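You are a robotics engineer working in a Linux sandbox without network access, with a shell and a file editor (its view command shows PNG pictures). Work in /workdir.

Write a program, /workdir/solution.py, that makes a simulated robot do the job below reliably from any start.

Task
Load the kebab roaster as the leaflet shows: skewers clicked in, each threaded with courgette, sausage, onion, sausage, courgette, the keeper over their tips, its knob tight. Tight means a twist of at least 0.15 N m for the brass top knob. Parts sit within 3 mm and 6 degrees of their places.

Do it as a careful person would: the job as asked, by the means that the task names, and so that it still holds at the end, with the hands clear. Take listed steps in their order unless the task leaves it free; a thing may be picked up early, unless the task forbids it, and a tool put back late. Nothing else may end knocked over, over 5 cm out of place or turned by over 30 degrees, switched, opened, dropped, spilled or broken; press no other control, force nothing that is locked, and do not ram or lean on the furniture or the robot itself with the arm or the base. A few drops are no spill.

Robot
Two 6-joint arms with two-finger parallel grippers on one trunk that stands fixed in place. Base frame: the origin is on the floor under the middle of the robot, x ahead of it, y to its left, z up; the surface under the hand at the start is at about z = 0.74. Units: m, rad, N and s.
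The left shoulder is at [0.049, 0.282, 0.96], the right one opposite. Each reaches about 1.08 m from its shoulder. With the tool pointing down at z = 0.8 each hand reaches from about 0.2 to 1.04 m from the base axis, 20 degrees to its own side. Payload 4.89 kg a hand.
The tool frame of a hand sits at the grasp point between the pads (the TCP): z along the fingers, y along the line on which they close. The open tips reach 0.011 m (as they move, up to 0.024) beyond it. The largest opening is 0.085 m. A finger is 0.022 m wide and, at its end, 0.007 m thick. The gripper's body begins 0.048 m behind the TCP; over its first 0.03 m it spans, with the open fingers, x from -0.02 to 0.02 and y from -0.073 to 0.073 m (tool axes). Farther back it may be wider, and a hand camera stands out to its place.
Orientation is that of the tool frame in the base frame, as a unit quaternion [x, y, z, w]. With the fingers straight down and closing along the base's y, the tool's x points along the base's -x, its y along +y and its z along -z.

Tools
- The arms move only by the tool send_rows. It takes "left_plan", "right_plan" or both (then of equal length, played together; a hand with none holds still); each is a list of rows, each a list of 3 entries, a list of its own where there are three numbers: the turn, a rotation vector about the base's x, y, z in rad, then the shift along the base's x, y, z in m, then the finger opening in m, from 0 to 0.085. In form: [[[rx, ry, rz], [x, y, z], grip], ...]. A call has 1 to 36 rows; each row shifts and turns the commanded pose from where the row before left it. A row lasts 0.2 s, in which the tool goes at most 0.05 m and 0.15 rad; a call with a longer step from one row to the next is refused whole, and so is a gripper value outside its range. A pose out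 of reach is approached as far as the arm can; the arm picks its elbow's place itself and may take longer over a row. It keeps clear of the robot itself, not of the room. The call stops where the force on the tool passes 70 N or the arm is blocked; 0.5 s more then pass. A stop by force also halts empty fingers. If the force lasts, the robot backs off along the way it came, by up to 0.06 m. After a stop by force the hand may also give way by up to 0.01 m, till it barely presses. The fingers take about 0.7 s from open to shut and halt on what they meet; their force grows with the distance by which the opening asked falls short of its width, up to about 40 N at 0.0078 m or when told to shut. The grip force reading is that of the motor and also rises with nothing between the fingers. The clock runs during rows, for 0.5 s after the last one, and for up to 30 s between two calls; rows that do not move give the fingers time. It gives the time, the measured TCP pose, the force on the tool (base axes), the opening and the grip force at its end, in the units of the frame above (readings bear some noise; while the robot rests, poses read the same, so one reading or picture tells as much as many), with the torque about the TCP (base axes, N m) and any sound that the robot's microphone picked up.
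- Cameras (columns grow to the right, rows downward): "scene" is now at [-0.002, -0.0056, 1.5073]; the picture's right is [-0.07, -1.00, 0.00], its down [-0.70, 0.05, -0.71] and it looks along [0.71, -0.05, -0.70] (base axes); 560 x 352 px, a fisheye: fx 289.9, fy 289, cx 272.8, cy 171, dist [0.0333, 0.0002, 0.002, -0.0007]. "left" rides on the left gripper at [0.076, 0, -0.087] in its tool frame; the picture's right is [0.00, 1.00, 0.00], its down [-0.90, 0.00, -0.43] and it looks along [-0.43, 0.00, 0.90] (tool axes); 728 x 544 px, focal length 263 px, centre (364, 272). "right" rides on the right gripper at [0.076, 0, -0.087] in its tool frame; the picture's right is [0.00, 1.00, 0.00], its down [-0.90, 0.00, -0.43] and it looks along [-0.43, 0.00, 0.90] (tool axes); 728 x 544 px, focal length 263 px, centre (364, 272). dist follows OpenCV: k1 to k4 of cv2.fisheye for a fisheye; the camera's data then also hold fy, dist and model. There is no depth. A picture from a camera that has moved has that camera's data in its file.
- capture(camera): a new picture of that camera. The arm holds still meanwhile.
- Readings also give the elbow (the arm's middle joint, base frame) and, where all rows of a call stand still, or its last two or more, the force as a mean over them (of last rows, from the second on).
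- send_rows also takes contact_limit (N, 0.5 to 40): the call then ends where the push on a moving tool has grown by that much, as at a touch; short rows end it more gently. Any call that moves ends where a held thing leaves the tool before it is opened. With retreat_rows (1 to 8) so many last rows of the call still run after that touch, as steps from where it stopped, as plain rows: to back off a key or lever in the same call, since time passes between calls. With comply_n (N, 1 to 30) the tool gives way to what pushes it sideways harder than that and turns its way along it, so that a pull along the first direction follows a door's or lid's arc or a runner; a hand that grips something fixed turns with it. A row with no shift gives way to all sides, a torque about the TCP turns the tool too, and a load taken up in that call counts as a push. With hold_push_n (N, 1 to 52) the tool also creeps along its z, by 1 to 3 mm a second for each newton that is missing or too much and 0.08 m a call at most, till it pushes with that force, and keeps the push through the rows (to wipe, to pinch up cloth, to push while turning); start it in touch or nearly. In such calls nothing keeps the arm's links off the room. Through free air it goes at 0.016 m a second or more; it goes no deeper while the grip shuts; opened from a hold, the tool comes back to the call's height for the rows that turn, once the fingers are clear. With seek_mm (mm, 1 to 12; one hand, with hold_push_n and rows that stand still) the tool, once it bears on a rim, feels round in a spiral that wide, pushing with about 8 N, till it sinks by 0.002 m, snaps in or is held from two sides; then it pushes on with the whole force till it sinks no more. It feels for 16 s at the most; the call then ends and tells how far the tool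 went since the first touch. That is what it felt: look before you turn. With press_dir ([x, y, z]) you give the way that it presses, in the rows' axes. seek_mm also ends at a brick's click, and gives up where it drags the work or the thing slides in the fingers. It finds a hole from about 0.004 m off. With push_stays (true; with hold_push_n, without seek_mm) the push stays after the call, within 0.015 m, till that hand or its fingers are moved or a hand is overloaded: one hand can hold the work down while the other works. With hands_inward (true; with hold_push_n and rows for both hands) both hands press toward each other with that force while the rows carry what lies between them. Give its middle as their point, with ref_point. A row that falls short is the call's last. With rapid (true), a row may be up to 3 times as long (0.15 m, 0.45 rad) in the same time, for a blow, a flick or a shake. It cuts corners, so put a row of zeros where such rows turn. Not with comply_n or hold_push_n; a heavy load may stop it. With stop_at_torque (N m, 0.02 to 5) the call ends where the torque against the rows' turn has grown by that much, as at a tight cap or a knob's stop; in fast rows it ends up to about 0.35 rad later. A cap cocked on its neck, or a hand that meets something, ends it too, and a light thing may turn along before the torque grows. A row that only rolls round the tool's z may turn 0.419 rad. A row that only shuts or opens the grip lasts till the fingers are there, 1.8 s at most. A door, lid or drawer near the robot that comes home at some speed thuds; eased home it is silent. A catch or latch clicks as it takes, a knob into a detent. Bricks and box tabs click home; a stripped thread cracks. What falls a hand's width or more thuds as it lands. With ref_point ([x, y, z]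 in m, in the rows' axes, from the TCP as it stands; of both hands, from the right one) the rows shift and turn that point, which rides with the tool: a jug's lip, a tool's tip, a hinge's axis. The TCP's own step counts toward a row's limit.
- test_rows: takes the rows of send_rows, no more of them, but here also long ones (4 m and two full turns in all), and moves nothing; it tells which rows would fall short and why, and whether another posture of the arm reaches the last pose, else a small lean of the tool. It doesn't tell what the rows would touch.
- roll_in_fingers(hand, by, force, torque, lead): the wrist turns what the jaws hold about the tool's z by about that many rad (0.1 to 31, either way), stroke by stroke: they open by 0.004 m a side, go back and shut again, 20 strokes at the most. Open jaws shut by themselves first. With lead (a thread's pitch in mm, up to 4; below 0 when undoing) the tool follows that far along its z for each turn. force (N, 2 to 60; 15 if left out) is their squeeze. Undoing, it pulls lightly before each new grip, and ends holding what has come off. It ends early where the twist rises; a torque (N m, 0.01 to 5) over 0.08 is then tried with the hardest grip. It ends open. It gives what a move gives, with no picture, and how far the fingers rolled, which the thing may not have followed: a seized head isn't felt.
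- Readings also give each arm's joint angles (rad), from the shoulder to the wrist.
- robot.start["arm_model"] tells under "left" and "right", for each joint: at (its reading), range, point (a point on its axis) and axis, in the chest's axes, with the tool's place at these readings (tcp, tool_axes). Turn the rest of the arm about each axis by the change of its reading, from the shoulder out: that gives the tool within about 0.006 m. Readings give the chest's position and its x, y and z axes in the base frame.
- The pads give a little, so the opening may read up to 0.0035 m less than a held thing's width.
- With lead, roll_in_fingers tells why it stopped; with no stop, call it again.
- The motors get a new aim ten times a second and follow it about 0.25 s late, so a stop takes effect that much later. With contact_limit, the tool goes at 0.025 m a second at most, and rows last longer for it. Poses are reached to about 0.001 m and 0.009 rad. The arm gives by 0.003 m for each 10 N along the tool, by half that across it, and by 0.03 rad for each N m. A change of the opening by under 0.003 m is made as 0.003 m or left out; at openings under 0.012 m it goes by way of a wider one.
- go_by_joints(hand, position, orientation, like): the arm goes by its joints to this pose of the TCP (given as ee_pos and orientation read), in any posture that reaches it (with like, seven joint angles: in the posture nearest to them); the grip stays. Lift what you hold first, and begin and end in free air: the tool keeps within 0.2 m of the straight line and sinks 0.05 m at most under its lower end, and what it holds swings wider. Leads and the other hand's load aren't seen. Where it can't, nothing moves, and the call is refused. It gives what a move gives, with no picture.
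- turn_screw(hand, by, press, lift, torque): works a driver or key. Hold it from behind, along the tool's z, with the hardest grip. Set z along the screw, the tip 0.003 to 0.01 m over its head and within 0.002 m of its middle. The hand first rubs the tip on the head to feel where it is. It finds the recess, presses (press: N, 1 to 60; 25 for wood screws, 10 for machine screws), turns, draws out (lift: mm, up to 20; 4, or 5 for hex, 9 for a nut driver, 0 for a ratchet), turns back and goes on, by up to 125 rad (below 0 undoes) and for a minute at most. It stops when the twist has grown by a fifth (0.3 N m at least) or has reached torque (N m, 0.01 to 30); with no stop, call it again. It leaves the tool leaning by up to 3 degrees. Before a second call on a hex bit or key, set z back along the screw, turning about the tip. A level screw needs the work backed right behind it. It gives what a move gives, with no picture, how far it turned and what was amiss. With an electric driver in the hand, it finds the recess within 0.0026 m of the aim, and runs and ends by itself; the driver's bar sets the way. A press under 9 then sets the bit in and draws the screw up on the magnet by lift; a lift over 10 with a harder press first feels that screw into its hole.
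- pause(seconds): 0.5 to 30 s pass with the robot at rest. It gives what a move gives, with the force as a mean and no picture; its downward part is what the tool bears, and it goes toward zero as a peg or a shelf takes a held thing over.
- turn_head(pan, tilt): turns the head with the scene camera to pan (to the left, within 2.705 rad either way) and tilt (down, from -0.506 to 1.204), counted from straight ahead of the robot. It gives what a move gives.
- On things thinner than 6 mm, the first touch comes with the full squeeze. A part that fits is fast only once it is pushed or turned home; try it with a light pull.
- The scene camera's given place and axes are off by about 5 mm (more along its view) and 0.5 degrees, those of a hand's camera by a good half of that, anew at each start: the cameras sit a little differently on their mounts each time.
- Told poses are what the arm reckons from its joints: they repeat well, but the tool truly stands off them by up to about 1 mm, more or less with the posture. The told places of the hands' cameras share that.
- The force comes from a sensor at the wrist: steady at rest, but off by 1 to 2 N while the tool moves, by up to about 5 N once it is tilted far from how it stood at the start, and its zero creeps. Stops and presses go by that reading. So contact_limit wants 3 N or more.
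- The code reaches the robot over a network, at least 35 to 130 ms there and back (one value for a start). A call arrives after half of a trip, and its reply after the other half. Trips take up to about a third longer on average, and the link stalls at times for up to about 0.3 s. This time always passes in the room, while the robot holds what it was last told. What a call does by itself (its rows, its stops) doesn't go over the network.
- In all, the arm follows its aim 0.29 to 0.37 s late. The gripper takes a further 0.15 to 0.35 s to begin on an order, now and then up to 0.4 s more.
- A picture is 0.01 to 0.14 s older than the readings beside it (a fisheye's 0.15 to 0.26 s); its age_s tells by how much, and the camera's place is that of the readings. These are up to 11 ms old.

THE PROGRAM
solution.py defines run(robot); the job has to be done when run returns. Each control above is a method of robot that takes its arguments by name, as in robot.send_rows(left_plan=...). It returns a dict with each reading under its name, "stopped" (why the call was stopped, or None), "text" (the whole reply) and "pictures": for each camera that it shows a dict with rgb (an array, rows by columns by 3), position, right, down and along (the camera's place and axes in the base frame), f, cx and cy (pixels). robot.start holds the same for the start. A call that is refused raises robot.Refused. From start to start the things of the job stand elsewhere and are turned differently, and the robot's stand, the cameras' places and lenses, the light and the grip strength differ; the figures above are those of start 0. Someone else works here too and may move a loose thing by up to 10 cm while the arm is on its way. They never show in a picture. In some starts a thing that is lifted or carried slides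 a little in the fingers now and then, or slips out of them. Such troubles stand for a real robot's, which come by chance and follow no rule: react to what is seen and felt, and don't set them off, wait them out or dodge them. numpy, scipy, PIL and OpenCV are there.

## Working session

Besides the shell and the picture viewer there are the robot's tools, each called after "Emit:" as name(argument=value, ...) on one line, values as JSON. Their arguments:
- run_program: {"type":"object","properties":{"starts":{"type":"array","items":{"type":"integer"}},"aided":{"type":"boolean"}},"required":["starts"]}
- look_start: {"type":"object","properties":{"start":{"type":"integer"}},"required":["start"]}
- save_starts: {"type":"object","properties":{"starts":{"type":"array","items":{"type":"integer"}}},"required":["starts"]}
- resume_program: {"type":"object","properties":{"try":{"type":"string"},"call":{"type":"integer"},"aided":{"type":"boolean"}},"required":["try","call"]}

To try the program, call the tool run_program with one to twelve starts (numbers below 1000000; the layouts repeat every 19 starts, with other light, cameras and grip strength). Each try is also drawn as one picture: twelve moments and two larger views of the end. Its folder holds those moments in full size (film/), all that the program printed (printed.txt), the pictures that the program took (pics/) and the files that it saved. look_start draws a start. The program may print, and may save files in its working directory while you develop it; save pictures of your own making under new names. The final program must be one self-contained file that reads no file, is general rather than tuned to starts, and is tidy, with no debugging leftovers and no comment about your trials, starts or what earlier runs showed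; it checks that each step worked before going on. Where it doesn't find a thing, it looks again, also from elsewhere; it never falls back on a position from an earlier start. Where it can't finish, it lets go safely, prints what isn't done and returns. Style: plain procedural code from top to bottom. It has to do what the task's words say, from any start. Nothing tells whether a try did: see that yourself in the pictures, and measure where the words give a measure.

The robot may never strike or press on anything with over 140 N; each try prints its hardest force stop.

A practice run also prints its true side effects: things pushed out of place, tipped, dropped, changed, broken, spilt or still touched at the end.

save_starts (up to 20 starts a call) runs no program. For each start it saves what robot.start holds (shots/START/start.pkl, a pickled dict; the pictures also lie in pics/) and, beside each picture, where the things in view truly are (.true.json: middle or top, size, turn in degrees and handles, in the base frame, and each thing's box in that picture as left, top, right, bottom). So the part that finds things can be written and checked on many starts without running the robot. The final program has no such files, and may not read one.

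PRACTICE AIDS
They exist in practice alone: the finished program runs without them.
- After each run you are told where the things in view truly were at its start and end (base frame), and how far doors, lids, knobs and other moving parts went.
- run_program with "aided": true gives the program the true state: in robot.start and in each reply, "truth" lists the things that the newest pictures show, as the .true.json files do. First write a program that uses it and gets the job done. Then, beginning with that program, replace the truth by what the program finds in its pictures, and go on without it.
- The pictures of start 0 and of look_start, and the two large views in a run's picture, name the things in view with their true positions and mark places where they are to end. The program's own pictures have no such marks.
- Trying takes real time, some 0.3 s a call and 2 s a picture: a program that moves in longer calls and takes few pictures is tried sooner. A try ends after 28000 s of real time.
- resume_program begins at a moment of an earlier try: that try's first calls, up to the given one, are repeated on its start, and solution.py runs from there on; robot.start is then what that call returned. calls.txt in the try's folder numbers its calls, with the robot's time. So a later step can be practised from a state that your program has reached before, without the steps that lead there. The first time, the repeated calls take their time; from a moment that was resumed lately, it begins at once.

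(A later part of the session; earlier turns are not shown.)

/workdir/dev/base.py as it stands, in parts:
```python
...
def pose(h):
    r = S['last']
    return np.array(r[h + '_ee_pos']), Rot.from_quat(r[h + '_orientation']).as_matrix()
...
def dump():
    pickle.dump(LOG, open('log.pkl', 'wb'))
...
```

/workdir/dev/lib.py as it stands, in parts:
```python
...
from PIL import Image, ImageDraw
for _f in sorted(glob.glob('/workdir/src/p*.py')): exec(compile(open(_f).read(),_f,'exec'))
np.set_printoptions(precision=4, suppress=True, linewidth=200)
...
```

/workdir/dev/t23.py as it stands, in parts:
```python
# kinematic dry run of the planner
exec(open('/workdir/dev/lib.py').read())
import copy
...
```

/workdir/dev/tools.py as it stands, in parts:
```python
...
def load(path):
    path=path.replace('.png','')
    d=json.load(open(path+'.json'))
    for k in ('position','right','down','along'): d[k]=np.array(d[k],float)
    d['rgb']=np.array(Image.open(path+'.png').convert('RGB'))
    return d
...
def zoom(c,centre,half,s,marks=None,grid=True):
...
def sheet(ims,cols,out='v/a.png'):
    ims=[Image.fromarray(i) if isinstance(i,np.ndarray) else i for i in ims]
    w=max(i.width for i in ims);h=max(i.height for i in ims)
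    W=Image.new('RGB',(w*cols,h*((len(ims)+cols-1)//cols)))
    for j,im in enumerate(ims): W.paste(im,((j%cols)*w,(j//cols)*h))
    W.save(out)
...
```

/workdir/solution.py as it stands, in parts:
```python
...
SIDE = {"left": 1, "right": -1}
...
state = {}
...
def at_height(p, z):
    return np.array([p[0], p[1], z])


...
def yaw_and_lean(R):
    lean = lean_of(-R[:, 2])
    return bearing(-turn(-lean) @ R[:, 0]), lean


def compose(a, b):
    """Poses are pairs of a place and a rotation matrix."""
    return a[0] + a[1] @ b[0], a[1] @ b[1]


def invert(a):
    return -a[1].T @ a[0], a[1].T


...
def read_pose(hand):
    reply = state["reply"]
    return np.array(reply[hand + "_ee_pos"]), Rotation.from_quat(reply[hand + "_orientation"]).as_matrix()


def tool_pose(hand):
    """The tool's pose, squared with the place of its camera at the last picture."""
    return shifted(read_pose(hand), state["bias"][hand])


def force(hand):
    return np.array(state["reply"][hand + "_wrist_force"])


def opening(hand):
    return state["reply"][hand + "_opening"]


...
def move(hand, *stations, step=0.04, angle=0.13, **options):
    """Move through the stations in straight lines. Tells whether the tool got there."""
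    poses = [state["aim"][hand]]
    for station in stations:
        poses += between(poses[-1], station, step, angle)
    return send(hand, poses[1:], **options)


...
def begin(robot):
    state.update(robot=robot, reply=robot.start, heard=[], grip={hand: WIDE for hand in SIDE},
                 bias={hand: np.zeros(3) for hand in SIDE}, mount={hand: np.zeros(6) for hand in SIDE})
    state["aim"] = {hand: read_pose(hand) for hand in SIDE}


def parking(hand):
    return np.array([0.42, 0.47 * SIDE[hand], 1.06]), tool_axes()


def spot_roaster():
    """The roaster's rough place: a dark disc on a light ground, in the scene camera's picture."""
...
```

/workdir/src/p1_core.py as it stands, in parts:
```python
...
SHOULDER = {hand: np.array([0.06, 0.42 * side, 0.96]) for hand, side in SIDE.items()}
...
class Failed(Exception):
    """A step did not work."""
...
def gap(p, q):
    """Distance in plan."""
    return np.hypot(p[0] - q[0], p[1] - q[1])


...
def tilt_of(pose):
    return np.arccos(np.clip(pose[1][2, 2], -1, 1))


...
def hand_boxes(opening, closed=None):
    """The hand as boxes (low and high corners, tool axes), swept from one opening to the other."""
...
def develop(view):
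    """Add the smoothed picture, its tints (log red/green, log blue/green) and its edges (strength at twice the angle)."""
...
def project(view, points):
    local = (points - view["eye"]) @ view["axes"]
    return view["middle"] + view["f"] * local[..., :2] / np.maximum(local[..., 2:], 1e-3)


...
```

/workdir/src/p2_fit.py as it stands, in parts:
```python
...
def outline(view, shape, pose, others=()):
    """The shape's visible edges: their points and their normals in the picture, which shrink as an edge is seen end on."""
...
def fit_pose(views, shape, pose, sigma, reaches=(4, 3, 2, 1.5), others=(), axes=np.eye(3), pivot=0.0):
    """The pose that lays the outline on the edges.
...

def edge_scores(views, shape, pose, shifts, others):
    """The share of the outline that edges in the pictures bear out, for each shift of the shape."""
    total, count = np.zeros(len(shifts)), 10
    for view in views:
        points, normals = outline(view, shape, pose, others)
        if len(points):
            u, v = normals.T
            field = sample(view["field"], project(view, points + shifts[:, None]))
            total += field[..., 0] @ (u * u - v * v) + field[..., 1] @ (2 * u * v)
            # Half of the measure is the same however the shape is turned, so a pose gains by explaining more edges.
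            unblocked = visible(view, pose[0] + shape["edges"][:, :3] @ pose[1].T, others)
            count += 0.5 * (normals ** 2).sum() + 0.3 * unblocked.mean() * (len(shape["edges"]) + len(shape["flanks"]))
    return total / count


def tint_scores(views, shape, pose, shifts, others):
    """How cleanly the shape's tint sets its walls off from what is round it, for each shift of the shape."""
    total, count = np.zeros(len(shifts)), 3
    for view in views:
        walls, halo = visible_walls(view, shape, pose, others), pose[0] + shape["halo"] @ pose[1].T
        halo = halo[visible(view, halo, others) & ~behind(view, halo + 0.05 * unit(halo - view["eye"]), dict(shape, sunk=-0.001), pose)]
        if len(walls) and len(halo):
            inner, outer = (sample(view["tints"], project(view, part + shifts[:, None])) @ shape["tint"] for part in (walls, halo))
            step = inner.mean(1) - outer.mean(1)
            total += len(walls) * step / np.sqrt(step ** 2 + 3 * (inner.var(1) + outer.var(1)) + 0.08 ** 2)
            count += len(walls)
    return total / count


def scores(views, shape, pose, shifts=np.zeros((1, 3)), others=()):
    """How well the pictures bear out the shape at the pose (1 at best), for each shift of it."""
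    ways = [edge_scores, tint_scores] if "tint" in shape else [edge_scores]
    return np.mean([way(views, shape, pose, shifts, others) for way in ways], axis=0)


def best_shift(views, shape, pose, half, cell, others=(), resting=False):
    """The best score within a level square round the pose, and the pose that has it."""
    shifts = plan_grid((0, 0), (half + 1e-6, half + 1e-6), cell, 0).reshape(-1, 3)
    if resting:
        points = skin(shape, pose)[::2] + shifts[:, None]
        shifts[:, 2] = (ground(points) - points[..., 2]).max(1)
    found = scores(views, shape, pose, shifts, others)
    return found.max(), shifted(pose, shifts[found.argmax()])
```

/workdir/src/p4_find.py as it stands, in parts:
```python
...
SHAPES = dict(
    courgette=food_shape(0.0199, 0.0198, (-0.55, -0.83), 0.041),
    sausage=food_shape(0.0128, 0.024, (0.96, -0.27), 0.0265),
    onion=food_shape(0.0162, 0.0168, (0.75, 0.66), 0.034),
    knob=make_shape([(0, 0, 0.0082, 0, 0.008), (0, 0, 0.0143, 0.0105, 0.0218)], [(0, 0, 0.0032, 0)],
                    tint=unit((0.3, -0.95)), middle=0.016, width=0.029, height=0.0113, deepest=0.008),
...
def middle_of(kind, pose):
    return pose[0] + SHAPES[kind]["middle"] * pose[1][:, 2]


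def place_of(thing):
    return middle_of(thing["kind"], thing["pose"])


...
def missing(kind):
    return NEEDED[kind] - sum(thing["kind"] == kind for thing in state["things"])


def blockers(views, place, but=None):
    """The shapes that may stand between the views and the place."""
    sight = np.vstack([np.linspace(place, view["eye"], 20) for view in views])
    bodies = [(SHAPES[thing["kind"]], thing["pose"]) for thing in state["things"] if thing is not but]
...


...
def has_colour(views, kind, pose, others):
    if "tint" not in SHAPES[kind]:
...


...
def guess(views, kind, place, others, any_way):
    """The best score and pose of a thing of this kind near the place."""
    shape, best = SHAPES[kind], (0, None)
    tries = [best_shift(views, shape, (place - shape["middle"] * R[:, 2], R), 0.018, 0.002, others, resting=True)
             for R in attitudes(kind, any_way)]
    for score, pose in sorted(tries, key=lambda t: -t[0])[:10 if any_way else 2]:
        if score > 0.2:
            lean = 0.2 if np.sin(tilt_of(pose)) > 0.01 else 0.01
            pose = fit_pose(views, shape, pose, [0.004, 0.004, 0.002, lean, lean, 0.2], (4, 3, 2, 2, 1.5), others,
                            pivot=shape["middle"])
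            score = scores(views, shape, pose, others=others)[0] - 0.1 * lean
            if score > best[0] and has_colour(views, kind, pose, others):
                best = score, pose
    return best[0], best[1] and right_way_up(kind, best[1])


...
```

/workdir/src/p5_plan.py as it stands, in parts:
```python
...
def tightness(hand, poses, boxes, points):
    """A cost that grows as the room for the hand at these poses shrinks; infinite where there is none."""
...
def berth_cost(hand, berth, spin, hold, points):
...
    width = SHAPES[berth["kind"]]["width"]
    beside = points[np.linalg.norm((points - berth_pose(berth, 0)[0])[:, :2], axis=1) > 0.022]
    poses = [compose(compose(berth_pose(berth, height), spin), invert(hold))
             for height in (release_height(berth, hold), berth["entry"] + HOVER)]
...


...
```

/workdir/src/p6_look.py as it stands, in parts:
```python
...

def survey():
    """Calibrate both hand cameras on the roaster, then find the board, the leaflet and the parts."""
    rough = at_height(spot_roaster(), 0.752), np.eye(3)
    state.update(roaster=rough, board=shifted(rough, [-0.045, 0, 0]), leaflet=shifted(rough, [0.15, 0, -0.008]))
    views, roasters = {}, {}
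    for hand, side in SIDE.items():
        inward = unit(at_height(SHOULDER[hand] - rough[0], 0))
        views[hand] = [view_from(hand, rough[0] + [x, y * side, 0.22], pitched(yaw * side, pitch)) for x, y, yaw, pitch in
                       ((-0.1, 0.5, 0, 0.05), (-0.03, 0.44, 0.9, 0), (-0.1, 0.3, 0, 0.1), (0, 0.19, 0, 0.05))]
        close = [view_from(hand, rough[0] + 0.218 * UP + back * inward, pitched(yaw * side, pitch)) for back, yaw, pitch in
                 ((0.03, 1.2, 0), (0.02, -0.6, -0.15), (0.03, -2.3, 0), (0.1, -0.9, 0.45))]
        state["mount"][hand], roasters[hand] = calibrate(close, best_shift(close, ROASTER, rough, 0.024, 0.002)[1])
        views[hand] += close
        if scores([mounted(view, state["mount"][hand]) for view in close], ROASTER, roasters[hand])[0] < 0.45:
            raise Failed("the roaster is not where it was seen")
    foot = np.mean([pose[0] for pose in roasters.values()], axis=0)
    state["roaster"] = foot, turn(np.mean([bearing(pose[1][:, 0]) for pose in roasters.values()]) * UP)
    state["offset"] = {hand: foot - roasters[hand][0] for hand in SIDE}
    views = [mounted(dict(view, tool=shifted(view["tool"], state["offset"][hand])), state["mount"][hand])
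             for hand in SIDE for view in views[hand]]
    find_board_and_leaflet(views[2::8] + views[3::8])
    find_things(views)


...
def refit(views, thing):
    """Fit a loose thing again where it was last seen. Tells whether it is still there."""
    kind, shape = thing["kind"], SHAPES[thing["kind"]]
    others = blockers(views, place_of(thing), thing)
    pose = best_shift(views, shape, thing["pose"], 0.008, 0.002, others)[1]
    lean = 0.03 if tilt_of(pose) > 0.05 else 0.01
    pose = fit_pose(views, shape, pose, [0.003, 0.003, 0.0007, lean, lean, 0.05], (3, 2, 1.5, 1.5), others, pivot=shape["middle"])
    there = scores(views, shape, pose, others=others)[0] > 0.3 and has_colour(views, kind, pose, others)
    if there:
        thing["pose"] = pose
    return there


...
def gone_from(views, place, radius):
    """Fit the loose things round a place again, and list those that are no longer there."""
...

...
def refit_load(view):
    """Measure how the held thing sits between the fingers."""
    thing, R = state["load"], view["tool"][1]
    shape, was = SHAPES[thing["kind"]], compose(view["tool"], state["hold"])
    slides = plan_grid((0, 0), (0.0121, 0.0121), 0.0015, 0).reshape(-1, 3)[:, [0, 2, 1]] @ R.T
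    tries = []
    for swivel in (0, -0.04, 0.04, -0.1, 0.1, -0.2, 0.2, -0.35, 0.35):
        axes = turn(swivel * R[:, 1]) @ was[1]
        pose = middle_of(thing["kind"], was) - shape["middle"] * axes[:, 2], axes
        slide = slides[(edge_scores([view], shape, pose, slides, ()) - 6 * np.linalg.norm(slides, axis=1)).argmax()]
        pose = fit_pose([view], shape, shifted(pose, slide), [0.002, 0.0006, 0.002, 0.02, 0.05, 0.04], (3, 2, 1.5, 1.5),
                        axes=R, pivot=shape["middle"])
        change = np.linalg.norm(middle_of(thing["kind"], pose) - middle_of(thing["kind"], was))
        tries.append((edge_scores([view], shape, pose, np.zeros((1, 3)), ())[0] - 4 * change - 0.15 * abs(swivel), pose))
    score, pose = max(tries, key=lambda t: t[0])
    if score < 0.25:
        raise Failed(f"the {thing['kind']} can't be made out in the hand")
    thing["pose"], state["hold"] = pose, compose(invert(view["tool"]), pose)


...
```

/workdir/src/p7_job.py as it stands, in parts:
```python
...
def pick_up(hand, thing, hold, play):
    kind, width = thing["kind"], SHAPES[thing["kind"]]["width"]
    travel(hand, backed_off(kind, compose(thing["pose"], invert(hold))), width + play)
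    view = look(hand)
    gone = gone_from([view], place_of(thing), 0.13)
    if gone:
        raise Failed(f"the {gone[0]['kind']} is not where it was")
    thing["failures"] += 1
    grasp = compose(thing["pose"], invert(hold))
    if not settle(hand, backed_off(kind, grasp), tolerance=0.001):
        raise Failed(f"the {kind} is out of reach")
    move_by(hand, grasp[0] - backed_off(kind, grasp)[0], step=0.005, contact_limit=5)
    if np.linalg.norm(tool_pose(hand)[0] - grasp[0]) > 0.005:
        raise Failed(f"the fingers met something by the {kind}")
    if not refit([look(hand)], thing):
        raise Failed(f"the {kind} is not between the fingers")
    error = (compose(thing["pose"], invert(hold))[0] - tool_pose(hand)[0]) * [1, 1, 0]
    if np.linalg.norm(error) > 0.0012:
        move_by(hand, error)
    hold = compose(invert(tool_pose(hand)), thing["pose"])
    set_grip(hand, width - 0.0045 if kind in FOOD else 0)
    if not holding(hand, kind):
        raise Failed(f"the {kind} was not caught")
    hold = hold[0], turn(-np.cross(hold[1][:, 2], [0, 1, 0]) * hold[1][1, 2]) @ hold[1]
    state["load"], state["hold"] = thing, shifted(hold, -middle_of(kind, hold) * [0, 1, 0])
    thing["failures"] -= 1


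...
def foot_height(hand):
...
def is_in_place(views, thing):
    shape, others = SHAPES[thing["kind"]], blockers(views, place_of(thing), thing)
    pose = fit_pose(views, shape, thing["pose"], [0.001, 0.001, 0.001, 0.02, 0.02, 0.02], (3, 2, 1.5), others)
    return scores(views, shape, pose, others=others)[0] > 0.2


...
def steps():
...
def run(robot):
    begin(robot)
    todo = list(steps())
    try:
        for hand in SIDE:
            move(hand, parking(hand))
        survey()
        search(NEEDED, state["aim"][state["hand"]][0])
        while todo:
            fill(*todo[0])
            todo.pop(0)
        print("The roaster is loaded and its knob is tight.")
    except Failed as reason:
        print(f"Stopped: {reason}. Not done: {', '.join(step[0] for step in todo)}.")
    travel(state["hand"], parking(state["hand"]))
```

```bash
cd /workdir && python3 - <<'E'
s=open('src/p5_plan.py').read()
s=s.replace('''    """How hard it is to come at the berth with this hold, the thing turned by spin."""''','''    """How hard it is to come at the berth with this hold, the thing turned by spin. The near berth is kept for last."""''')
s=s.replace('''    return tightness(hand, poses, hand_boxes(width + 0.01, width), beside) + 2 * gap(poses[0][0], SHOULDER[hand])''',
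'''    cost = tightness(hand, poses, hand_boxes(width + 0.01, width), beside)
    return cost + 2 * gap(poses[0][0], SHOULDER[hand]) + 3 * (berth["place"][0] < -0.01)''')
open('src/p5_plan.py','w').write(s)
E
sed -i 's/or t1>3 or np.linalg.norm(yaw_and_lean(goal\[1\])\[1\])>0.1 or top>0.97 or len(sys.argv)>1/or t1>6 or np.linalg.norm(yaw_and_lean(goal[1])[1])>0.2 or top>0.97/' dev/t23.py
(timeout 550 python3 dev/t23.py 1 2 3 4 > /tmp/a.txt 2>&1 &  timeout 550 python3 dev/t23.py 8 13 14 17 > /tmp/b.txt 2>&1; wait); cat /tmp/a.txt /tmp/b.txt
```

```text
== start 1
  courgette right       (0.551 -0.015 0.778 yaw   -0 lean  0) room 0.0200 play 0.020 depth 0.0050 aside 0.000 -> (0.632 -0.019 0.941 yaw   -0 lean  0) top 0.942  plan 6.1s all 6.6s
  sausage   right       (0.778 -0.309 0.780 yaw  -45 lean  0) room 0.0200 play 0.020 depth 0.0090 aside 0.000 -> (0.632 -0.019 0.940 yaw   -0 lean  0) top 0.942  plan 6.9s all 7.0s
FAILED there is no free way for the hand
FAILED there is no free way for the hand
FAILED there is no free way for the hand
FAILED there is no free way for the hand
FAILED there is no free way for the hand
FAILED there is no free way for the hand
FAILED there is no free way for the hand
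     tilt 10.0  knob      left  RELAY (0.444 -0.250 0.770 yaw   -3 lean 41) room 0.0200 play 0.020 depth 0.0060 aside 0.004 -> (0.515 0.009 0.781 yaw   75 lean 40) top 0.832  plan 8.6s all 8.9s
  total 87s
== start 2
  courgette left        (0.570 0.532 0.768 yaw   87 lean 19) room 0.0200 play 0.020 depth 0.0090 aside 0.000 -> (0.682 0.081 0.935 yaw    0 lean  0) top 0.937  plan 6.2s all 6.3s
     tilt 10.0  sausage   right RELAY (0.864 -0.161 0.771 yaw   11 lean 42) room 0.0200 play 0.020 depth 0.0010 aside 0.004 -> (0.573 -0.008 0.780 yaw  -45 lean 40) top 0.835  plan 5.1s all 5.3s
  total 59s
== start 3
  courgette left        (0.489 0.209 0.778 yaw   -0 lean  0) room 0.0200 play 0.020 depth 0.0070 aside 0.000 -> (0.632 -0.120 0.937 yaw   -0 lean  0) top 0.939  plan 7.2s all 7.3s
  sausage   right       (0.668 -0.368 0.780 yaw   -0 lean  0) room 0.0200 play 0.020 depth 0.0090 aside 0.000 -> (0.632 -0.120 0.939 yaw   -0 lean  0) top 0.940  plan 6.7s all 6.8s
     tilt 5.0  sausage   right RELAY (0.804 -0.365 0.769 yaw    2 lean 40) room 0.0172 play 0.020 depth 0.0030 aside 0.000 -> (0.525 -0.001 0.780 yaw   15 lean 45) top 0.834  plan 6.1s all 8.1s
  total 62s
== start 4
  sausage   right       (0.778 -0.488 0.781 yaw    0 lean  8) room 0.0200 play 0.020 depth 0.0070 aside 0.000 -> (0.853 -0.030 0.941 yaw   60 lean  8) top 0.962  plan 6.8s all 7.0s
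  sausage   right       (0.811 -0.372 0.779 yaw   -0 lean  0) room 0.0200 play 0.020 depth 0.0090 aside 0.000 -> (0.782 -0.070 0.939 yaw    0 lean  0) top 0.940  plan 6.8s all 6.9s
     tilt 10.0  courgette left  RELAY (0.954 0.278 0.776 yaw  -10 lean  7) room 0.0200 play 0.020 depth 0.0050 aside 0.000 -> (0.655 0.007 0.781 yaw  -15 lean 20) top 0.830  plan 13.5s all 13.9s
  keeper    left        (0.865 0.221 0.781 yaw   -0 lean 16) room 0.0200 play 0.020 depth 0.0035 aside 0.000 -> (0.825 -0.070 0.959 yaw    0 lean 16) top 0.962  plan 0.6s all 0.7s
  total 78s
== start 8
  courgette left        (0.836 0.212 0.779 yaw   -0 lean  0) room 0.0200 play 0.020 depth 0.0090 aside 0.000 -> (0.682 0.078 0.937 yaw   -0 lean  0) top 0.958  plan 6.5s all 6.6s
     tilt 5.0  sausage   right RELAY (0.552 -0.365 0.770 yaw   90 lean 39) room 0.0200 play 0.020 depth 0.0030 aside 0.000 -> (0.546 0.000 0.781 yaw  -15 lean 45) top 0.835  plan 30.0s all 30.2s
     tilt 90.0  sausage   right RELAY (0.876 0.017 0.774 yaw    1 lean 15) room 0.0151 play 0.011 depth 0.0030 aside 0.000 -> (0.560 -0.004 0.787 yaw  -15 lean  0) top 0.833  plan 7.6s all 11.1s
     tilt 10.0  sausage   right RELAY (0.569 -0.006 0.782 yaw  -15 lean 30) room 0.0200 play 0.020 depth 0.0050 aside 0.000 -> (0.547 0.000 0.779 yaw  -15 lean 50) top 0.835  plan 28.7s all 28.8s
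  total 117s
== start 13
  courgette right       (0.711 0.083 0.778 yaw  -45 lean  0) room 0.0200 play 0.020 depth 0.0050 aside 0.000 -> (0.732 -0.121 0.940 yaw    0 lean  0) top 0.961  plan 6.7s all 6.8s
     tilt 5.0  sausage   right RELAY (0.776 -0.560 0.768 yaw   89 lean 44) room 0.0200 play 0.020 depth 0.0030 aside 0.000 -> (0.598 0.000 0.781 yaw   15 lean 40) top 0.835  plan 26.2s all 26.4s
  total 75s
== start 14
  courgette left        (0.561 0.480 0.772 yaw    4 lean 27) room 0.0200 play 0.020 depth 0.0090 aside 0.000 -> (0.733 0.080 0.936 yaw    0 lean  0) top 0.937  plan 6.1s all 6.2s
     tilt 5.0  sausage   right RELAY (0.536 -0.196 0.768 yaw   -4 lean 40) room 0.0200 play 0.020 depth 0.0030 aside 0.000 -> (0.626 -0.008 0.780 yaw  -15 lean 45) top 0.834  plan 22.1s all 22.3s
     tilt 105.0  knob      right RELAY (0.943 -0.184 0.769 yaw    0 lean 39) room 0.0200 play 0.020 depth 0.0020 aside 0.007 -> (0.626 -0.018 0.779 yaw  -45 lean 45) top 0.831  plan 10.5s all 10.9s
     tilt 10.0  knob      right RELAY (0.604 0.004 0.780 yaw  -45 lean 45) room 0.0200 play 0.020 depth 0.0080 aside 0.000 -> (0.620 -0.012 0.779 yaw  -45 lean 50) top 0.827  plan 15.8s all 16.2s
  total 118s
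== start 17
  onion     left        (0.510 0.211 0.769 yaw    1 lean  7) room 0.0200 play 0.020 depth 0.0090 aside 0.000 -> (0.758 0.124 0.935 yaw   30 lean 16) top 0.950  plan 2.4s all 2.5s
     tilt 10.0  sausage   right RELAY (0.509 -0.326 0.769 yaw   -4 lean 39) room 0.0200 play 0.020 depth 0.0050 aside 0.000 -> (0.550 0.002 0.781 yaw   15 lean 40) top 0.833  plan 18.3s all 18.6s
  total 80s
```

```bash
cd /workdir && cat > dev/hook.py <<'E'


# ======== development hooks
import pickle, traceback, copy, sys, time, base64
np.set_printoptions(precision=4, suppress=True, linewidth=200)
LOG, SNAPS, CALLS = [], {}, [0]
RESUME = None
def now(): return '[%3d %5.0fs v%d]' % (CALLS[0], state['reply']['time_s'], len(LOG) - 1)
def desc(pose):
    y, l = yaw_and_lean(pose[1]); return '(%.4f %.4f %.4f yaw %.0f lean %.0f)' % (*pose[0], np.degrees(y), np.degrees(np.linalg.norm(l)))
def mm(v): return np.round(1000 * np.asarray(v), 1)
def snap(): return copy.deepcopy({k: v for k, v in state.items() if k not in ('robot', 'reply')})
class Proxy:
    def __init__(self, robot): self._r = robot; self.start = robot.start; self.Refused = robot.Refused
    def __getattr__(self, name):
        def call(**kw):
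            CALLS[0] += 1
            r = getattr(self._r, name)(**kw)
            heard = [l for l in r['text'].splitlines() if l.startswith('heard')]
            hand = state.get('hand') or 'left'
            if r.get('stopped') or heard or 'out of reach' in r['text'] or 'hold_push_n' in kw:
                print('   [%3d]' % CALLS[0], name, {k: v for k, v in kw.items() if 'plan' not in k}, str(r.get('stopped'))[:130], heard, 'REACH' if 'out of reach' in r['text'] else '',
                      'z %.4f' % r[hand + '_ee_pos'][2], 'F', r[hand + '_wrist_force'])
            return r
        return call
_look = look
def look(hand):
    v = _look(hand)
    f = sys._getframe(1); names = []
    while f and len(names) < 4: names.append(f.f_code.co_name); f = f.f_back
    d = {k: v[k] for k in ('hand', 'tool', 'opening', 'f', 'middle', 'eye', 'axes')}
    d['png'] = cv2.imencode('.png', v['rgb'])[1]; d['tag'] = '<'.join(names); d['time'] = state['reply']['time_s']
    d['read'] = read_pose(hand); d['id'] = len(LOG); v['id'] = len(LOG); d['state'] = snap(); d['call'] = CALLS[0]
    LOG.append(d)
    return v
def traced(name, before=None, after=None):
    inner = globals()[name]
    def outer(*a, **kw):
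        memo = before(*a, **kw) if before else None
        out = inner(*a, **kw)
        if after: after(memo, out, *a, **kw)
        return out
    globals()[name] = outer
LAST = {}
traced('scores', after=lambda m, out, *a, **kw: LAST.update(score=out.max()))
traced('edge_scores', after=lambda m, out, *a, **kw: LAST.update(edge=max(LAST.get('edge', 0), out.max())))
def _b(kind, berths):
    SNAPS[CALLS[0]] = (snap(), kind, copy.deepcopy(berths)); print(now(), 'CARRY', kind, len(berths), 'cpu %.0f' % time.process_time())
traced('carry_one', _b)
traced('pick_up', lambda hand, thing, hold, play: print(now(), ' pick', hand, desc(compose(thing['pose'], invert(hold))), 'tilt %.0f' % np.degrees(tilt_of(thing['pose'])), 'play', play),
       lambda m, o, hand, *a: print(now(), ' held open %.4f grip %.1f' % (opening(hand), state['reply'][hand + '_grip_force']), 'F', force(hand)))
def _a(m, out, views, thing):
    d = place_of(thing) - m
    if not out or np.linalg.norm(d) > 0.0015 or LAST['score'] < 0.45: print(now(), '   refit', thing['kind'], place_of(thing).round(3), out, 'score %.2f' % LAST['score'], 'moved', mm(d))
traced('refit', lambda views, thing: place_of(thing), _a)
def _a(m, out, view):
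    k = state['load']['kind']; h = state['hold']
    print(now(), '   load', 'edge %.2f' % LAST['edge'], 'slid', mm(middle_of(k, h) - middle_of(k, m)), 'turned', np.degrees(Rotation.from_matrix(h[1] @ m[1].T).as_rotvec()).round(1), end='')
    if 'line_up' not in LOG[-1]['tag']: print()
traced('refit_load', lambda view: (LAST.update(edge=0), state['hold'])[1], _a)
traced('refit_roaster', lambda view: state['roaster'], lambda m, o, view: print(' | roaster %.2f' % LAST['score'], mm(state['roaster'][0] - m[0])[:2]))
traced('lower_in', after=lambda m, o, hand, berth, spin: print(now(), ' lowered', desc(tool_pose(hand)), 'foot %.4f' % foot_height(hand), 'F', force(hand)))
traced('is_in_place', after=lambda m, out, views, thing: print(now(), ' in place', thing['kind'], out, '%.2f' % LAST['score']))
traced('inspect', after=lambda m, o, thing: print(now(), ' inspected', thing['kind'], place_of(thing), 'tilt %.0f' % np.degrees(tilt_of(thing['pose']))))
traced('set_down', lambda *a: print(now(), ' set down'))
traced('recover', lambda *a: print(now(), 'RECOVER'))
traced('lose', lambda thing: print(now(), '  lost', thing['kind'], place_of(thing)))
traced('find_things', lambda views: list(state['things']), lambda m, o, views: print(now(), '  found', [(t['kind'], place_of(t).round(3).tolist(), round(np.degrees(tilt_of(t['pose'])))) for t in state['things'] if not any(t is u for u in m)] if m else '', 'missing', {k: missing(k) for k in NEEDED if missing(k)}))
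traced('survey', after=lambda *a: print(now(), 'roaster', state['roaster'][0], 'offset', mm(state['offset']['left'])))
_run = run
def run(robot):
    try:
        if RESUME:
            call, (saved, kind, berths), index = pickle.loads(base64.b64decode(RESUME))
            begin(Proxy(robot)); state.update(saved); CALLS[0] = call
            todo = list(steps())[index:]; todo[0] = (kind, [b['place'] for b in berths], *todo[0][2:])
            globals().update(steps=lambda: todo, survey=lambda: None, begin=lambda r: None, park_both=lambda: None)
        _run(Proxy(robot))
    except Exception:
        traceback.print_exc(file=sys.stdout)
    finally:
        print(now(), 'END cpu %.0f' % time.process_time())
        pickle.dump((LOG, SNAPS), open('log.pkl', 'wb'))
E
python3 - <<'E'
s=open('/workdir/src/p7_job.py').read()
s=s.replace('''        for hand in SIDE:
            move(hand, parking(hand))
        survey()''','''        survey()''')
open('/workdir/src/p7_job.py','w').write(s)
s=open('/workdir/src/p6_look.py').read()
s=s.replace('''    rough = at_height(spot_roaster(), 0.752), np.eye(3)
''','''    for hand in SIDE:
        move(hand, parking(hand))
    rough = at_height(spot_roaster(), 0.752), np.eye(3)
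''')
open('/workdir/src/p6_look.py','w').write(s)
E
cat > dev/build.py <<'E'
"""build.py [final | RUN CALL]"""
import sys, glob, pickle, base64
src=''.join(open(f).read() for f in sorted(glob.glob('/workdir/src/p*.py')))
if sys.argv[1:]!=['final']:
    hook=open('/workdir/dev/hook.py').read()
    if len(sys.argv)>2:
        L,S=pickle.load(open(f'/workdir/runs/{sys.argv[1]}/log.pkl','rb')); c=int(sys.argv[2])
        done=sum(t['fitted'] for t in S[c][0]['things']); index=done//3 if done<18 else done-12
        hook=hook.replace('RESUME = None','RESUME = %r'%base64.b64encode(pickle.dumps((c,S[c],index))))
    src+=hook
open('/workdir/solution.py','w').write(src); compile(src,'s','exec'); print(len(src.splitlines()),'lines')
E
python3 dev/build.py
```

```text
1463 lines
```

Emit:
run_program(starts=[0])

```text
start 0: the program ran to its end; ended at 388 s after 178 calls; force stops 0; side effects: none; picture: runs/009_start0/film.png
truly, at the start (base frame, m): courgette round middle [0.567, 0.232, 0.759], turned -58.0 degrees; courgette round middle [0.64, 0.368, 0.759], turned 99.0 degrees; courgette round middle [0.563, -0.014, 0.757], turned 167.0 degrees; sausage chunk middle [0.78, -0.421, 0.764], turned 170.0 degrees; sausage chunk middle [0.78, -0.19, 0.764], turned 25.0 degrees; sausage chunk middle [0.56, -0.177, 0.757], turned 179.0 degrees; red onion round middle [0.867, -0.278, 0.76], turned -85.0 degrees; red onion round middle [0.565, -0.076, 0.756], turned 161.0 degrees; red onion round middle [0.634, 0.11, 0.76], turned 172.0 degrees; sausage chunk middle [0.592, -0.263, 0.764], turned -119.0 degrees; sausage chunk middle [0.544, -0.304, 0.753], turned 82.0 degrees; sausage chunk middle [0.56, -0.491, 0.757], turned -168.0 degrees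; courgette round middle [0.801, 0.142, 0.762], turned 9.0 degrees; courgette round middle [0.666, 0.199, 0.762], turned 88.0 degrees; courgette round middle [0.713, 0.091, 0.762], turned 128.0 degrees; three-armed keeper middle [0.854, 0.261, 0.759], turned 33.0 degrees
truly, at the end (base frame, m): courgette round middle [0.567, 0.232, 0.759], turned -58.0 degrees; courgette round middle [0.64, 0.368, 0.759], turned 99.0 degrees; courgette round middle [0.563, -0.014, 0.757], turned 167.0 degrees; sausage chunk middle [0.78, -0.421, 0.764], turned 170.0 degrees; sausage chunk middle [0.78, -0.19, 0.764], turned 25.0 degrees; sausage chunk middle [0.56, -0.177, 0.757], turned 179.0 degrees; red onion round middle [0.867, -0.278, 0.76], turned -85.0 degrees; red onion round middle [0.565, -0.076, 0.756], turned 161.0 degrees; red onion round middle [0.634, 0.11, 0.76], turned 172.0 degrees; sausage chunk middle [0.592, -0.263, 0.764], turned -119.0 degrees; sausage chunk middle [0.544, -0.304, 0.753], turned 82.0 degrees; sausage chunk middle [0.56, -0.491, 0.757], turned -168.0 degrees; courgette round middle [0.801, 0.142, 0.762], turned 9.0 degrees; courgette round middle [0.666, 0.199, 0.762], turned 88.0 degrees; courgette round middle [0.713, 0.091, 0.762], turned 128.0 degrees; three-armed keeper middle [0.854, 0.261, 0.759], turned 33.0 degrees
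COVER
[120   264s v51]   found [] missing {}
[120   264s v51] CARRY skewer 3 cpu 45
[120   264s v51]  pick right (0.8346 -0.2197 0.8541 yaw 0 lean 0) tilt 0 play 0.02
[122   269s v52]    refit sausage [ 0.78  -0.19   0.764] False score 0.28 moved [0. 0. 0.]
Trying again: the sausage is not where it was.
[122   269s v52] RECOVER
[129   282s v55]   found [] missing {}
[129   282s v55] CARRY skewer 3 cpu 47
[129   282s v55]  pick right (0.8348 -0.2198 0.8542 yaw 0 lean 0) tilt 0 play 0.02
[131   288s v56]    refit sausage [ 0.78  -0.19   0.764] False score 0.29 moved [0. 0. 0.]
Trying again: the sausage is not where it was.
[131   288s v56] RECOVER
[138   301s v59]   found [] missing {}
[138   301s v59] CARRY skewer 3 cpu 49
[138   301s v59]  pick right (0.8347 -0.2197 0.8542 yaw 0 lean 0) tilt 0 play 0.02
[140   307s v60]    refit sausage [ 0.78  -0.19   0.764] False score 0.30 moved [0. 0. 0.]
Trying again: the sausage is not where it was.
[140   307s v60] RECOVER
[147   320s v63]   found [] missing {}
[147   320s v63] CARRY skewer 3 cpu 51
[147   320s v63]  pick right (0.8347 -0.2197 0.8545 yaw 0 lean 0) tilt 0 play 0.02
[149   326s v64]    refit sausage [ 0.78  -0.19   0.765] False score 0.30 moved [0. 0. 0.]
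Trying again: the sausage is not where it was.
[149   326s v64] RECOVER
[156   339s v67]   found [] missing {}
[156   339s v67] CARRY skewer 3 cpu 53
[156   339s v67]  pick right (0.8348 -0.2197 0.8543 yaw 0 lean 0) tilt 0 play 0.02
[158   344s v68]    refit sausage [ 0.78  -0.19   0.764] False score 0.29 moved [0. 0. 0.]
[158   344s v68]    refit skewer [ 0.834 -0.22   0.854] True score 0.44 moved [-0.4 -0.1  0. ]
Trying again: the sausage is not where it was.
[158   344s v68] RECOVER
[165   358s v71]   found [] missing {}
[165   358s v71] CARRY skewer 3 cpu 55
[165   358s v71]  pick right (0.8349 -0.2198 0.8543 yaw 0 lean 0) tilt 0 play 0.02
[167   363s v72]    refit sausage [ 0.78  -0.19   0.764] False score 0.29 moved [0. 0. 0.]
Trying again: the sausage is not where it was.
[167   363s v72] RECOVER
[174   376s v75]   found [] missing {}
[174   376s v75] CARRY skewer 3 cpu 57
[174   376s v75]  pick right (0.8346 -0.2199 0.8547 yaw 0 lean 0) tilt 0 play 0.02
[176   382s v76]    refit sausage [ 0.78  -0.19   0.765] False score 0.30 moved [0. 0. 0.]
Trying again: the sausage is not where it was.
Stopped: 3 of the skewer places are still empty. Not done: skewer, courgette, sausage, onion, sausage, courgette, keeper, knob.
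[178   388s v76] END cpu 59
```

```bash
cd /workdir && head -40 runs/009_start0/printed.txt && cat >> dev/lib.py <<'E'
def log_of(run):
    return pickle.load(open(f'/workdir/runs/{run}/log.pkl','rb'))
def view_at(L,k,restore=True):
    import copy
    d=dict(L[k]); d['rgb']=cv2.imdecode(d.pop('png'),1); st=d.pop('state')
    if restore: state.update(copy.deepcopy(st))
    return develop(d)
def overlay(v,s=1,centre=None,half=None,extra=()):
    items=[(SHAPES[t['kind']],t['pose']) for t in state['things']]+[(ROASTER,state['roaster'])]+list(extra)
    uv=project(v,np.vstack([outline(v,a,b)[0] for a,b in items]))
    if centre is not None: return zoom(v,project(v,centre) if len(centre)==3 else centre,half,s,uv,grid=False)
    im=Image.fromarray(v['rgb']).resize((728*s,544*s),Image.BICUBIC); D=ImageDraw.Draw(im)
    for u in (uv+0.5)*s: D.point([u[0],u[1]],fill=(0,255,255))
    return im
E
cat > dev/v2.py <<'E'
exec(open('/workdir/dev/lib.py').read())
L,S=log_of('009_start0'); v=view_at(L,52); P=np.array([.78,-.19,.764])
sheet([overlay(v),overlay(v,6,P,45),zoom(v,project(v,P),45,6,grid=False)],3)
th=min(state['things'],key=lambda t:gap(place_of(t),P)); sh=SHAPES['sausage']; o=blockers([v],P,th); z=np.zeros((1,3))
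print(edge_scores([v],sh,th['pose'],z,o),tint_scores([v],sh,th['pose'],z,o))
E
python3 dev/v2.py
```

```text
[ 39    70s v15]   found  missing {}
[ 39    70s v15] roaster [ 0.7797 -0.0698  0.7517] offset [ 0.4 -0.1 -0.3]
[ 39    70s v15] CARRY skewer 3 cpu 26
[ 39    70s v15]  pick right (0.8347 -0.2204 0.8516 yaw 0 lean 0) tilt 0 play 0.02
[ 41    99s v16]    refit sausage [ 0.78  -0.19   0.764] False score 0.30 moved [0. 0. 0.]
Trying again: the sausage is not where it was.
[ 41    99s v16] RECOVER
[ 48   112s v19]   found [] missing {}
[ 48   112s v19] CARRY skewer 3 cpu 28
[ 48   112s v19]  pick right (0.8348 -0.2200 0.8518 yaw -0 lean 0) tilt 0 play 0.02
[ 50   118s v20]    refit sausage [ 0.78  -0.19   0.764] False score 0.31 moved [0. 0. 0.]
Trying again: the sausage is not where it was.
[ 50   118s v20] RECOVER
[ 57   131s v23]   found [] missing {}
[ 57   131s v23] CARRY skewer 3 cpu 31
[ 57   131s v23]  pick right (0.8349 -0.2200 0.8523 yaw 0 lean 0) tilt 0 play 0.02
[ 59   137s v24]    refit sausage [ 0.78  -0.19   0.764] False score 0.29 moved [0. 0. 0.]
Trying again: the sausage is not where it was.
[ 59   137s v24] RECOVER
[ 66   150s v27]   found [] missing {}
[ 66   150s v27] CARRY skewer 3 cpu 33
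[ 66   150s v27]  pick right (0.8347 -0.2197 0.8532 yaw 0 lean 0) tilt 0 play 0.02
[ 68   156s v28]    refit sausage [ 0.78  -0.19   0.764] False score 0.30 moved [0. 0. 0.]
Trying again: the sausage is not where it was.
[ 68   156s v28] RECOVER
[ 75   169s v31]   found [] missing {}
[ 75   169s v31] CARRY skewer 3 cpu 35
[ 75   169s v31]  pick right (0.8348 -0.2198 0.8540 yaw 0 lean 0) tilt 0 play 0.02
[ 77   175s v32]    refit sausage [ 0.78  -0.19   0.764] False score 0.29 moved [0. 0. 0.]
Trying again: the sausage is not where it was.
[ 77   175s v32] RECOVER
[ 84   188s v35]   found [] missing {}
[ 84   188s v35] CARRY skewer 3 cpu 37
[ 84   188s v35]  pick right (0.8349 -0.2198 0.8542 yaw 0 lean 0) tilt 0 play 0.02
[ 86   194s v36]    refit sausage [ 0.78  -0.19   0.764] False score 0.30 moved [0. 0. 0.]
Trying again: the sausage is not where it was.
[ 86   194s v36] RECOVER
[ 93   207s v39]   found [] missing {}
[ 93   207s v39] CARRY skewer 3 cpu 39
[ 93   207s v39]  pick right (0.8348 -0.2200 0.8540 yaw 0 lean 0) tilt 0 play 0.02
[0.5756] [0.]
```

View /workdir/v/a.png

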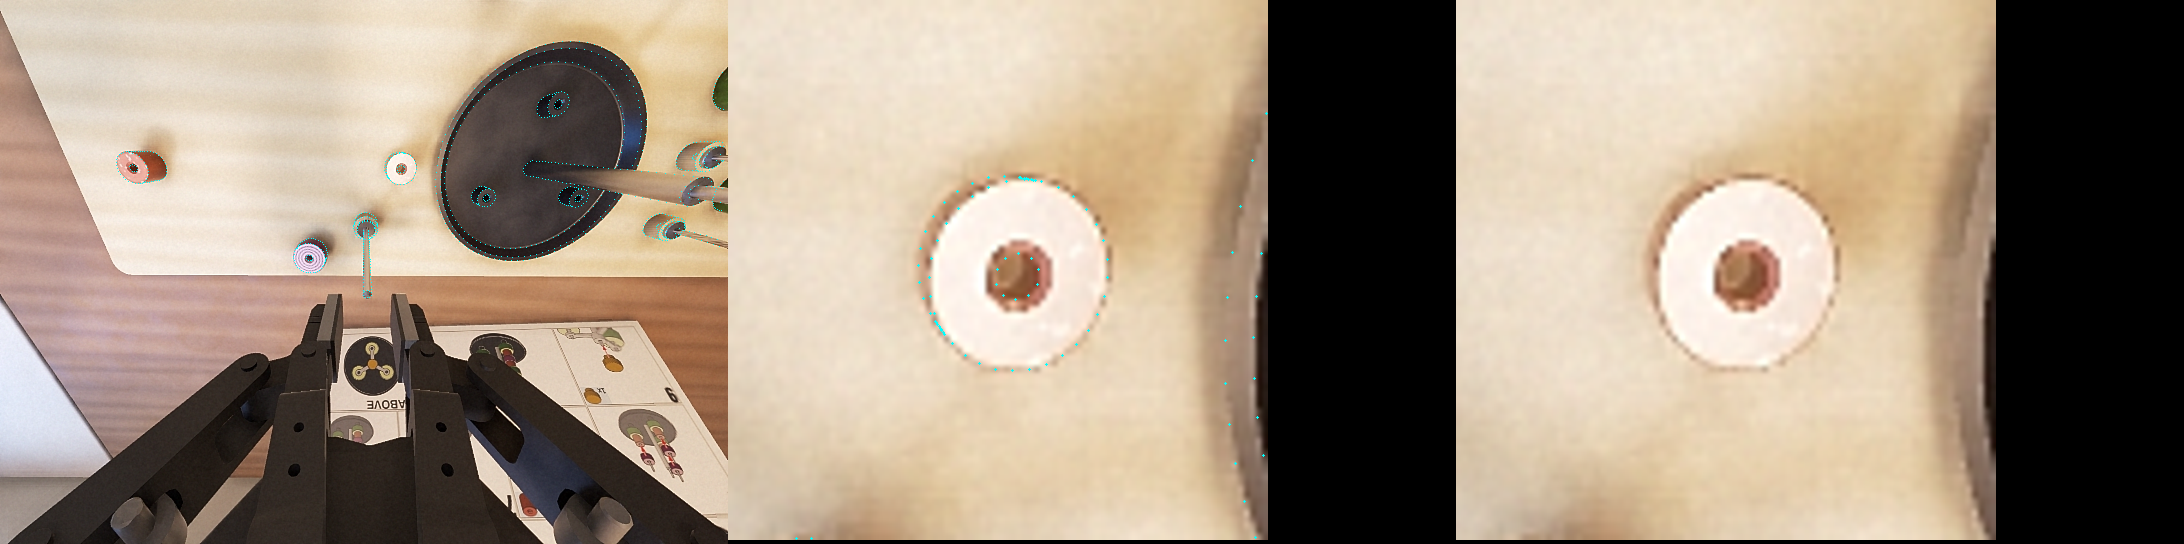

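```bash
cd /workdir && python3 - <<'E'
s=open('src/p2_fit.py').read()
s=s.replace('def edge_scores(views, shape, pose, shifts, others):','def edge_scores(views, shape, pose, others=(), shifts=np.zeros((1, 3))):')
s=s.replace('def tint_scores(views, shape, pose, shifts, others):','def tint_scores(views, shape, pose, others, shifts):')
s=s.replace('def scores(views, shape, pose, shifts=np.zeros((1, 3)), others=()):','def scores(views, shape, pose, others=(), shifts=np.zeros((1, 3))):')
s=s.replace('way(views, shape, pose, shifts, others)','way(views, shape, pose, others, shifts)')
s=s.replace('found = scores(views, shape, pose, shifts, others)','found = scores(views, shape, pose, others, shifts)')
open('src/p2_fit.py','w').write(s)
s=open('src/p4_find.py').read()
s=s.replace('''            lean = 0.2 if np.sin(tilt_of(pose)) > 0.01 else 0.01
            pose = fit_pose(views, shape, pose, [0.004, 0.004, 0.002, lean, lean, 0.2],''','''            lift, lean = (0.002, 0.2) if np.sin(tilt_of(pose)) > 0.01 else (0.0004, 0.01)
            pose = fit_pose(views, shape, pose, [0.004, 0.004, lift, lean, lean, 0.2],''')
s=s.replace('others=others)','others)')
open('src/p4_find.py','w').write(s)
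s=open('src/p6_look.py').read()
s=s.replace('''    lean = 0.03 if tilt_of(pose) > 0.05 else 0.01
    pose = fit_pose(views, shape, pose, [0.003, 0.003, 0.0007, lean, lean, 0.05], (3, 2, 1.5, 1.5), others, pivot=shape["middle"])
    there = scores(views, shape, pose, others=others)[0] > 0.3 and has_colour(views, kind, pose, others)
''','''    lift, lean = (0.0005, 0.03) if tilt_of(pose) > 0.05 else (0, 0.005)
    pose = fit_pose(views, shape, pose, [0.003, 0.003, lift, lean, lean, 0.05], (3, 2, 1.5, 1.5), others, pivot=shape["middle"])
    there = edge_scores(views, shape, pose, others)[0] > 0.27
''')
s=s.replace('''    kind, shape = thing["kind"], SHAPES[thing["kind"]]
    others = blockers(views, place_of(thing), thing)
    pose = best''','''    shape, others = SHAPES[thing["kind"]], blockers(views, place_of(thing), thing)
    pose = best''')
s=s.replace('edge_scores([view], shape, pose, slides, ())','edge_scores([view], shape, pose, shifts=slides)')
s=s.replace('edge_scores([view], shape, pose, np.zeros((1, 3)), ())','edge_scores([view], shape, pose)')
s=s.replace('others=others)','others)')
open('src/p6_look.py','w').write(s)
s=open('src/p7_job.py').read()
s=s.replace('others=others)','others)')
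s=s.replace('''    gone = gone_from([view], place_of(thing), 0.13)
    if gone:
        raise Failed(f"the {gone[0]['kind']} is not where it was")
    thing["failures"] += 1
''','''    thing["failures"] += 1
    gone = gone_from([view], place_of(thing), 0.13 if thing["failures"] == 1 else 0.001)
    if gone:
        raise Failed(f"the {gone[0]['kind']} is not where it was")
''')
open('src/p7_job.py','w').write(s)
s=open('dev/hook.py').read()
s=s.replace("LAST.update(edge=max(LAST.get('edge', 0), out.max()))","LAST.update(edge=max(LAST.get('edge', 0), out.max()), last=out.max())")
s=s.replace("LAST['score'] < 0.45: print(now(), '   refit', thing['kind'], place_of(thing).round(3), out, 'score %.2f' % LAST['score']","LAST['last'] < 0.4: print(now(), '   refit', thing['kind'], place_of(thing).round(3), out, 'edge %.2f' % LAST['last']")
open('dev/hook.py','w').write(s)
E
python3 dev/build.py
```

```text
1462 lines
```

Emit:
run_program(starts=[0])

```text
start 0: the program ran to its end; ended at 3192 s after 1676 calls; force stops 0; side effects: none; picture: runs/010_start0/film.png
truly, at the start (base frame, m): courgette round middle [0.567, 0.232, 0.759], turned -58.0 degrees; courgette round middle [0.64, 0.368, 0.759], turned 99.0 degrees; courgette round middle [0.563, -0.014, 0.757], turned 167.0 degrees; sausage chunk middle [0.78, -0.421, 0.764], turned 170.0 degrees; sausage chunk middle [0.78, -0.19, 0.764], turned 25.0 degrees; sausage chunk middle [0.56, -0.177, 0.757], turned 179.0 degrees; red onion round middle [0.867, -0.278, 0.76], turned -85.0 degrees; red onion round middle [0.565, -0.076, 0.756], turned 161.0 degrees; red onion round middle [0.634, 0.11, 0.76], turned 172.0 degrees; sausage chunk middle [0.592, -0.263, 0.764], turned -119.0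 degrees; sausage chunk middle [0.544, -0.304, 0.753], turned 82.0 degrees; sausage chunk middle [0.56, -0.491, 0.757], turned -168.0 degrees; courgette round middle [0.801, 0.142, 0.762], turned 9.0 degrees; courgette round middle [0.666, 0.199, 0.762], turned 88.0 degrees; courgette round middle [0.713, 0.091, 0.762], turned 128.0 degrees; three-armed keeper middle [0.854, 0.261, 0.759], turned 33.0 degrees
truly, at the end (base frame, m): courgette round middle [0.567, 0.232, 0.759], turned -58.0 degrees; courgette round middle [0.64, 0.368, 0.759], turned 99.0 degrees; courgette round middle [0.562, -0.014, 0.757], turned 167.0 degrees; sausage chunk middle [0.78, -0.421, 0.764], turned 170.0 degrees; sausage chunk middle [0.78, -0.19, 0.764], turned 25.0 degrees; sausage chunk middle [0.56, -0.177, 0.757], turned 179.0 degrees; red onion round middle [0.867, -0.278, 0.76], turned -85.0 degrees; red onion round middle [0.565, -0.076, 0.756], turned 162.0 degrees; red onion round middle [0.634, 0.11, 0.76], turned 172.0 degrees; sausage chunk middle [0.592, -0.263, 0.764], turned -119.0 degrees; sausage chunk middle [0.544, -0.304, 0.753], turned 82.0 degrees; sausage chunk middle [0.56, -0.491, 0.757], turned -168.0 degrees; courgette round middle [0.801, 0.142, 0.762], turned 9.0 degrees; courgette round middle [0.666, 0.199, 0.762], turned 88.0 degrees; courgette round middle [0.713, 0.091, 0.762], turned 128.0 degrees; three-armed keeper middle [0.854, 0.261, 0.759], turned 33.0 degrees
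]   found [] missing {'skewer': 2}
[1438  2730s v655]   found [] missing {'skewer': 2}
[1444  2742s v658]   found [] missing {'skewer': 2}
[1450  2754s v661]   found [] missing {'skewer': 2}
[1456  2765s v664]   found [] missing {'skewer': 2}
[1464  2783s v667]    refit sausage [ 0.781 -0.19   0.764] True edge 0.68 moved [ 1.5  0.3 -0. ]
[1464  2783s v667]   found [] missing {'skewer': 2}
[1470  2794s v670]   found [] missing {'skewer': 2}
[1476  2806s v673]   found [] missing {'skewer': 2}
[1482  2817s v676]   found [] missing {'skewer': 2}
[1482  2817s v676] CARRY skewer 2 cpu 171
[1488  2827s v679]   found [] missing {'skewer': 2}
[1494  2838s v682]   found [] missing {'skewer': 2}
[1500  2850s v685]   found [] missing {'skewer': 2}
[1506  2861s v688]   found [] missing {'skewer': 2}
[1512  2873s v691]   found [] missing {'skewer': 2}
[1518  2884s v694]   found [] missing {'skewer': 2}
[1526  2903s v697]   found [] missing {'skewer': 2}
[1532  2914s v700]   found [] missing {'skewer': 2}
[1538  2926s v703]   found [] missing {'skewer': 2}
[1544  2937s v706]   found [] missing {'skewer': 2}
Trying again: no skewer was found.
[1544  2937s v706] RECOVER
[1550  2947s v709]   found [] missing {'skewer': 2}
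[1556  2958s v712]   found [] missing {'skewer': 2}
[1562  2969s v715]   found [] missing {'skewer': 2}
[1568  2980s v718]   found [] missing {'skewer': 2}
[1574  2992s v721]   found [] missing {'skewer': 2}
[1580  3004s v724]   found [] missing {'skewer': 2}
[1586  3015s v727]   found [] missing {'skewer': 2}
[1594  3033s v730]   found [] missing {'skewer': 2}
[1600  3044s v733]   found [] missing {'skewer': 2}
[1606  3056s v736]   found [] missing {'skewer': 2}
[1612  3067s v739]   found [] missing {'skewer': 2}
[1612  3067s v739] CARRY skewer 2 cpu 183
[1618  3077s v742]   found [] missing {'skewer': 2}
[1624  3088s v745]   found [] missing {'skewer': 2}
[1630  3100s v748]   found [] missing {'skewer': 2}
[1636  3111s v751]   found [] missing {'skewer': 2}
[1642  3123s v754]   found [] missing {'skewer': 2}
[1648  3134s v757]   found [] missing {'skewer': 2}
[1656  3152s v760]   found [] missing {'skewer': 2}
[1662  3163s v763]   found [] missing {'skewer': 2}
[1668  3176s v766]   found [] missing {'skewer': 2}
[1674  3187s v769]   found [] missing {'skewer': 2}
Trying again: no skewer was found.
Stopped: 2 of the skewer places are still empty. Not done: skewer, courgette, sausage, onion, sausage, courgette, keeper, knob.
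[1676  3192s v769] END cpu 190
```

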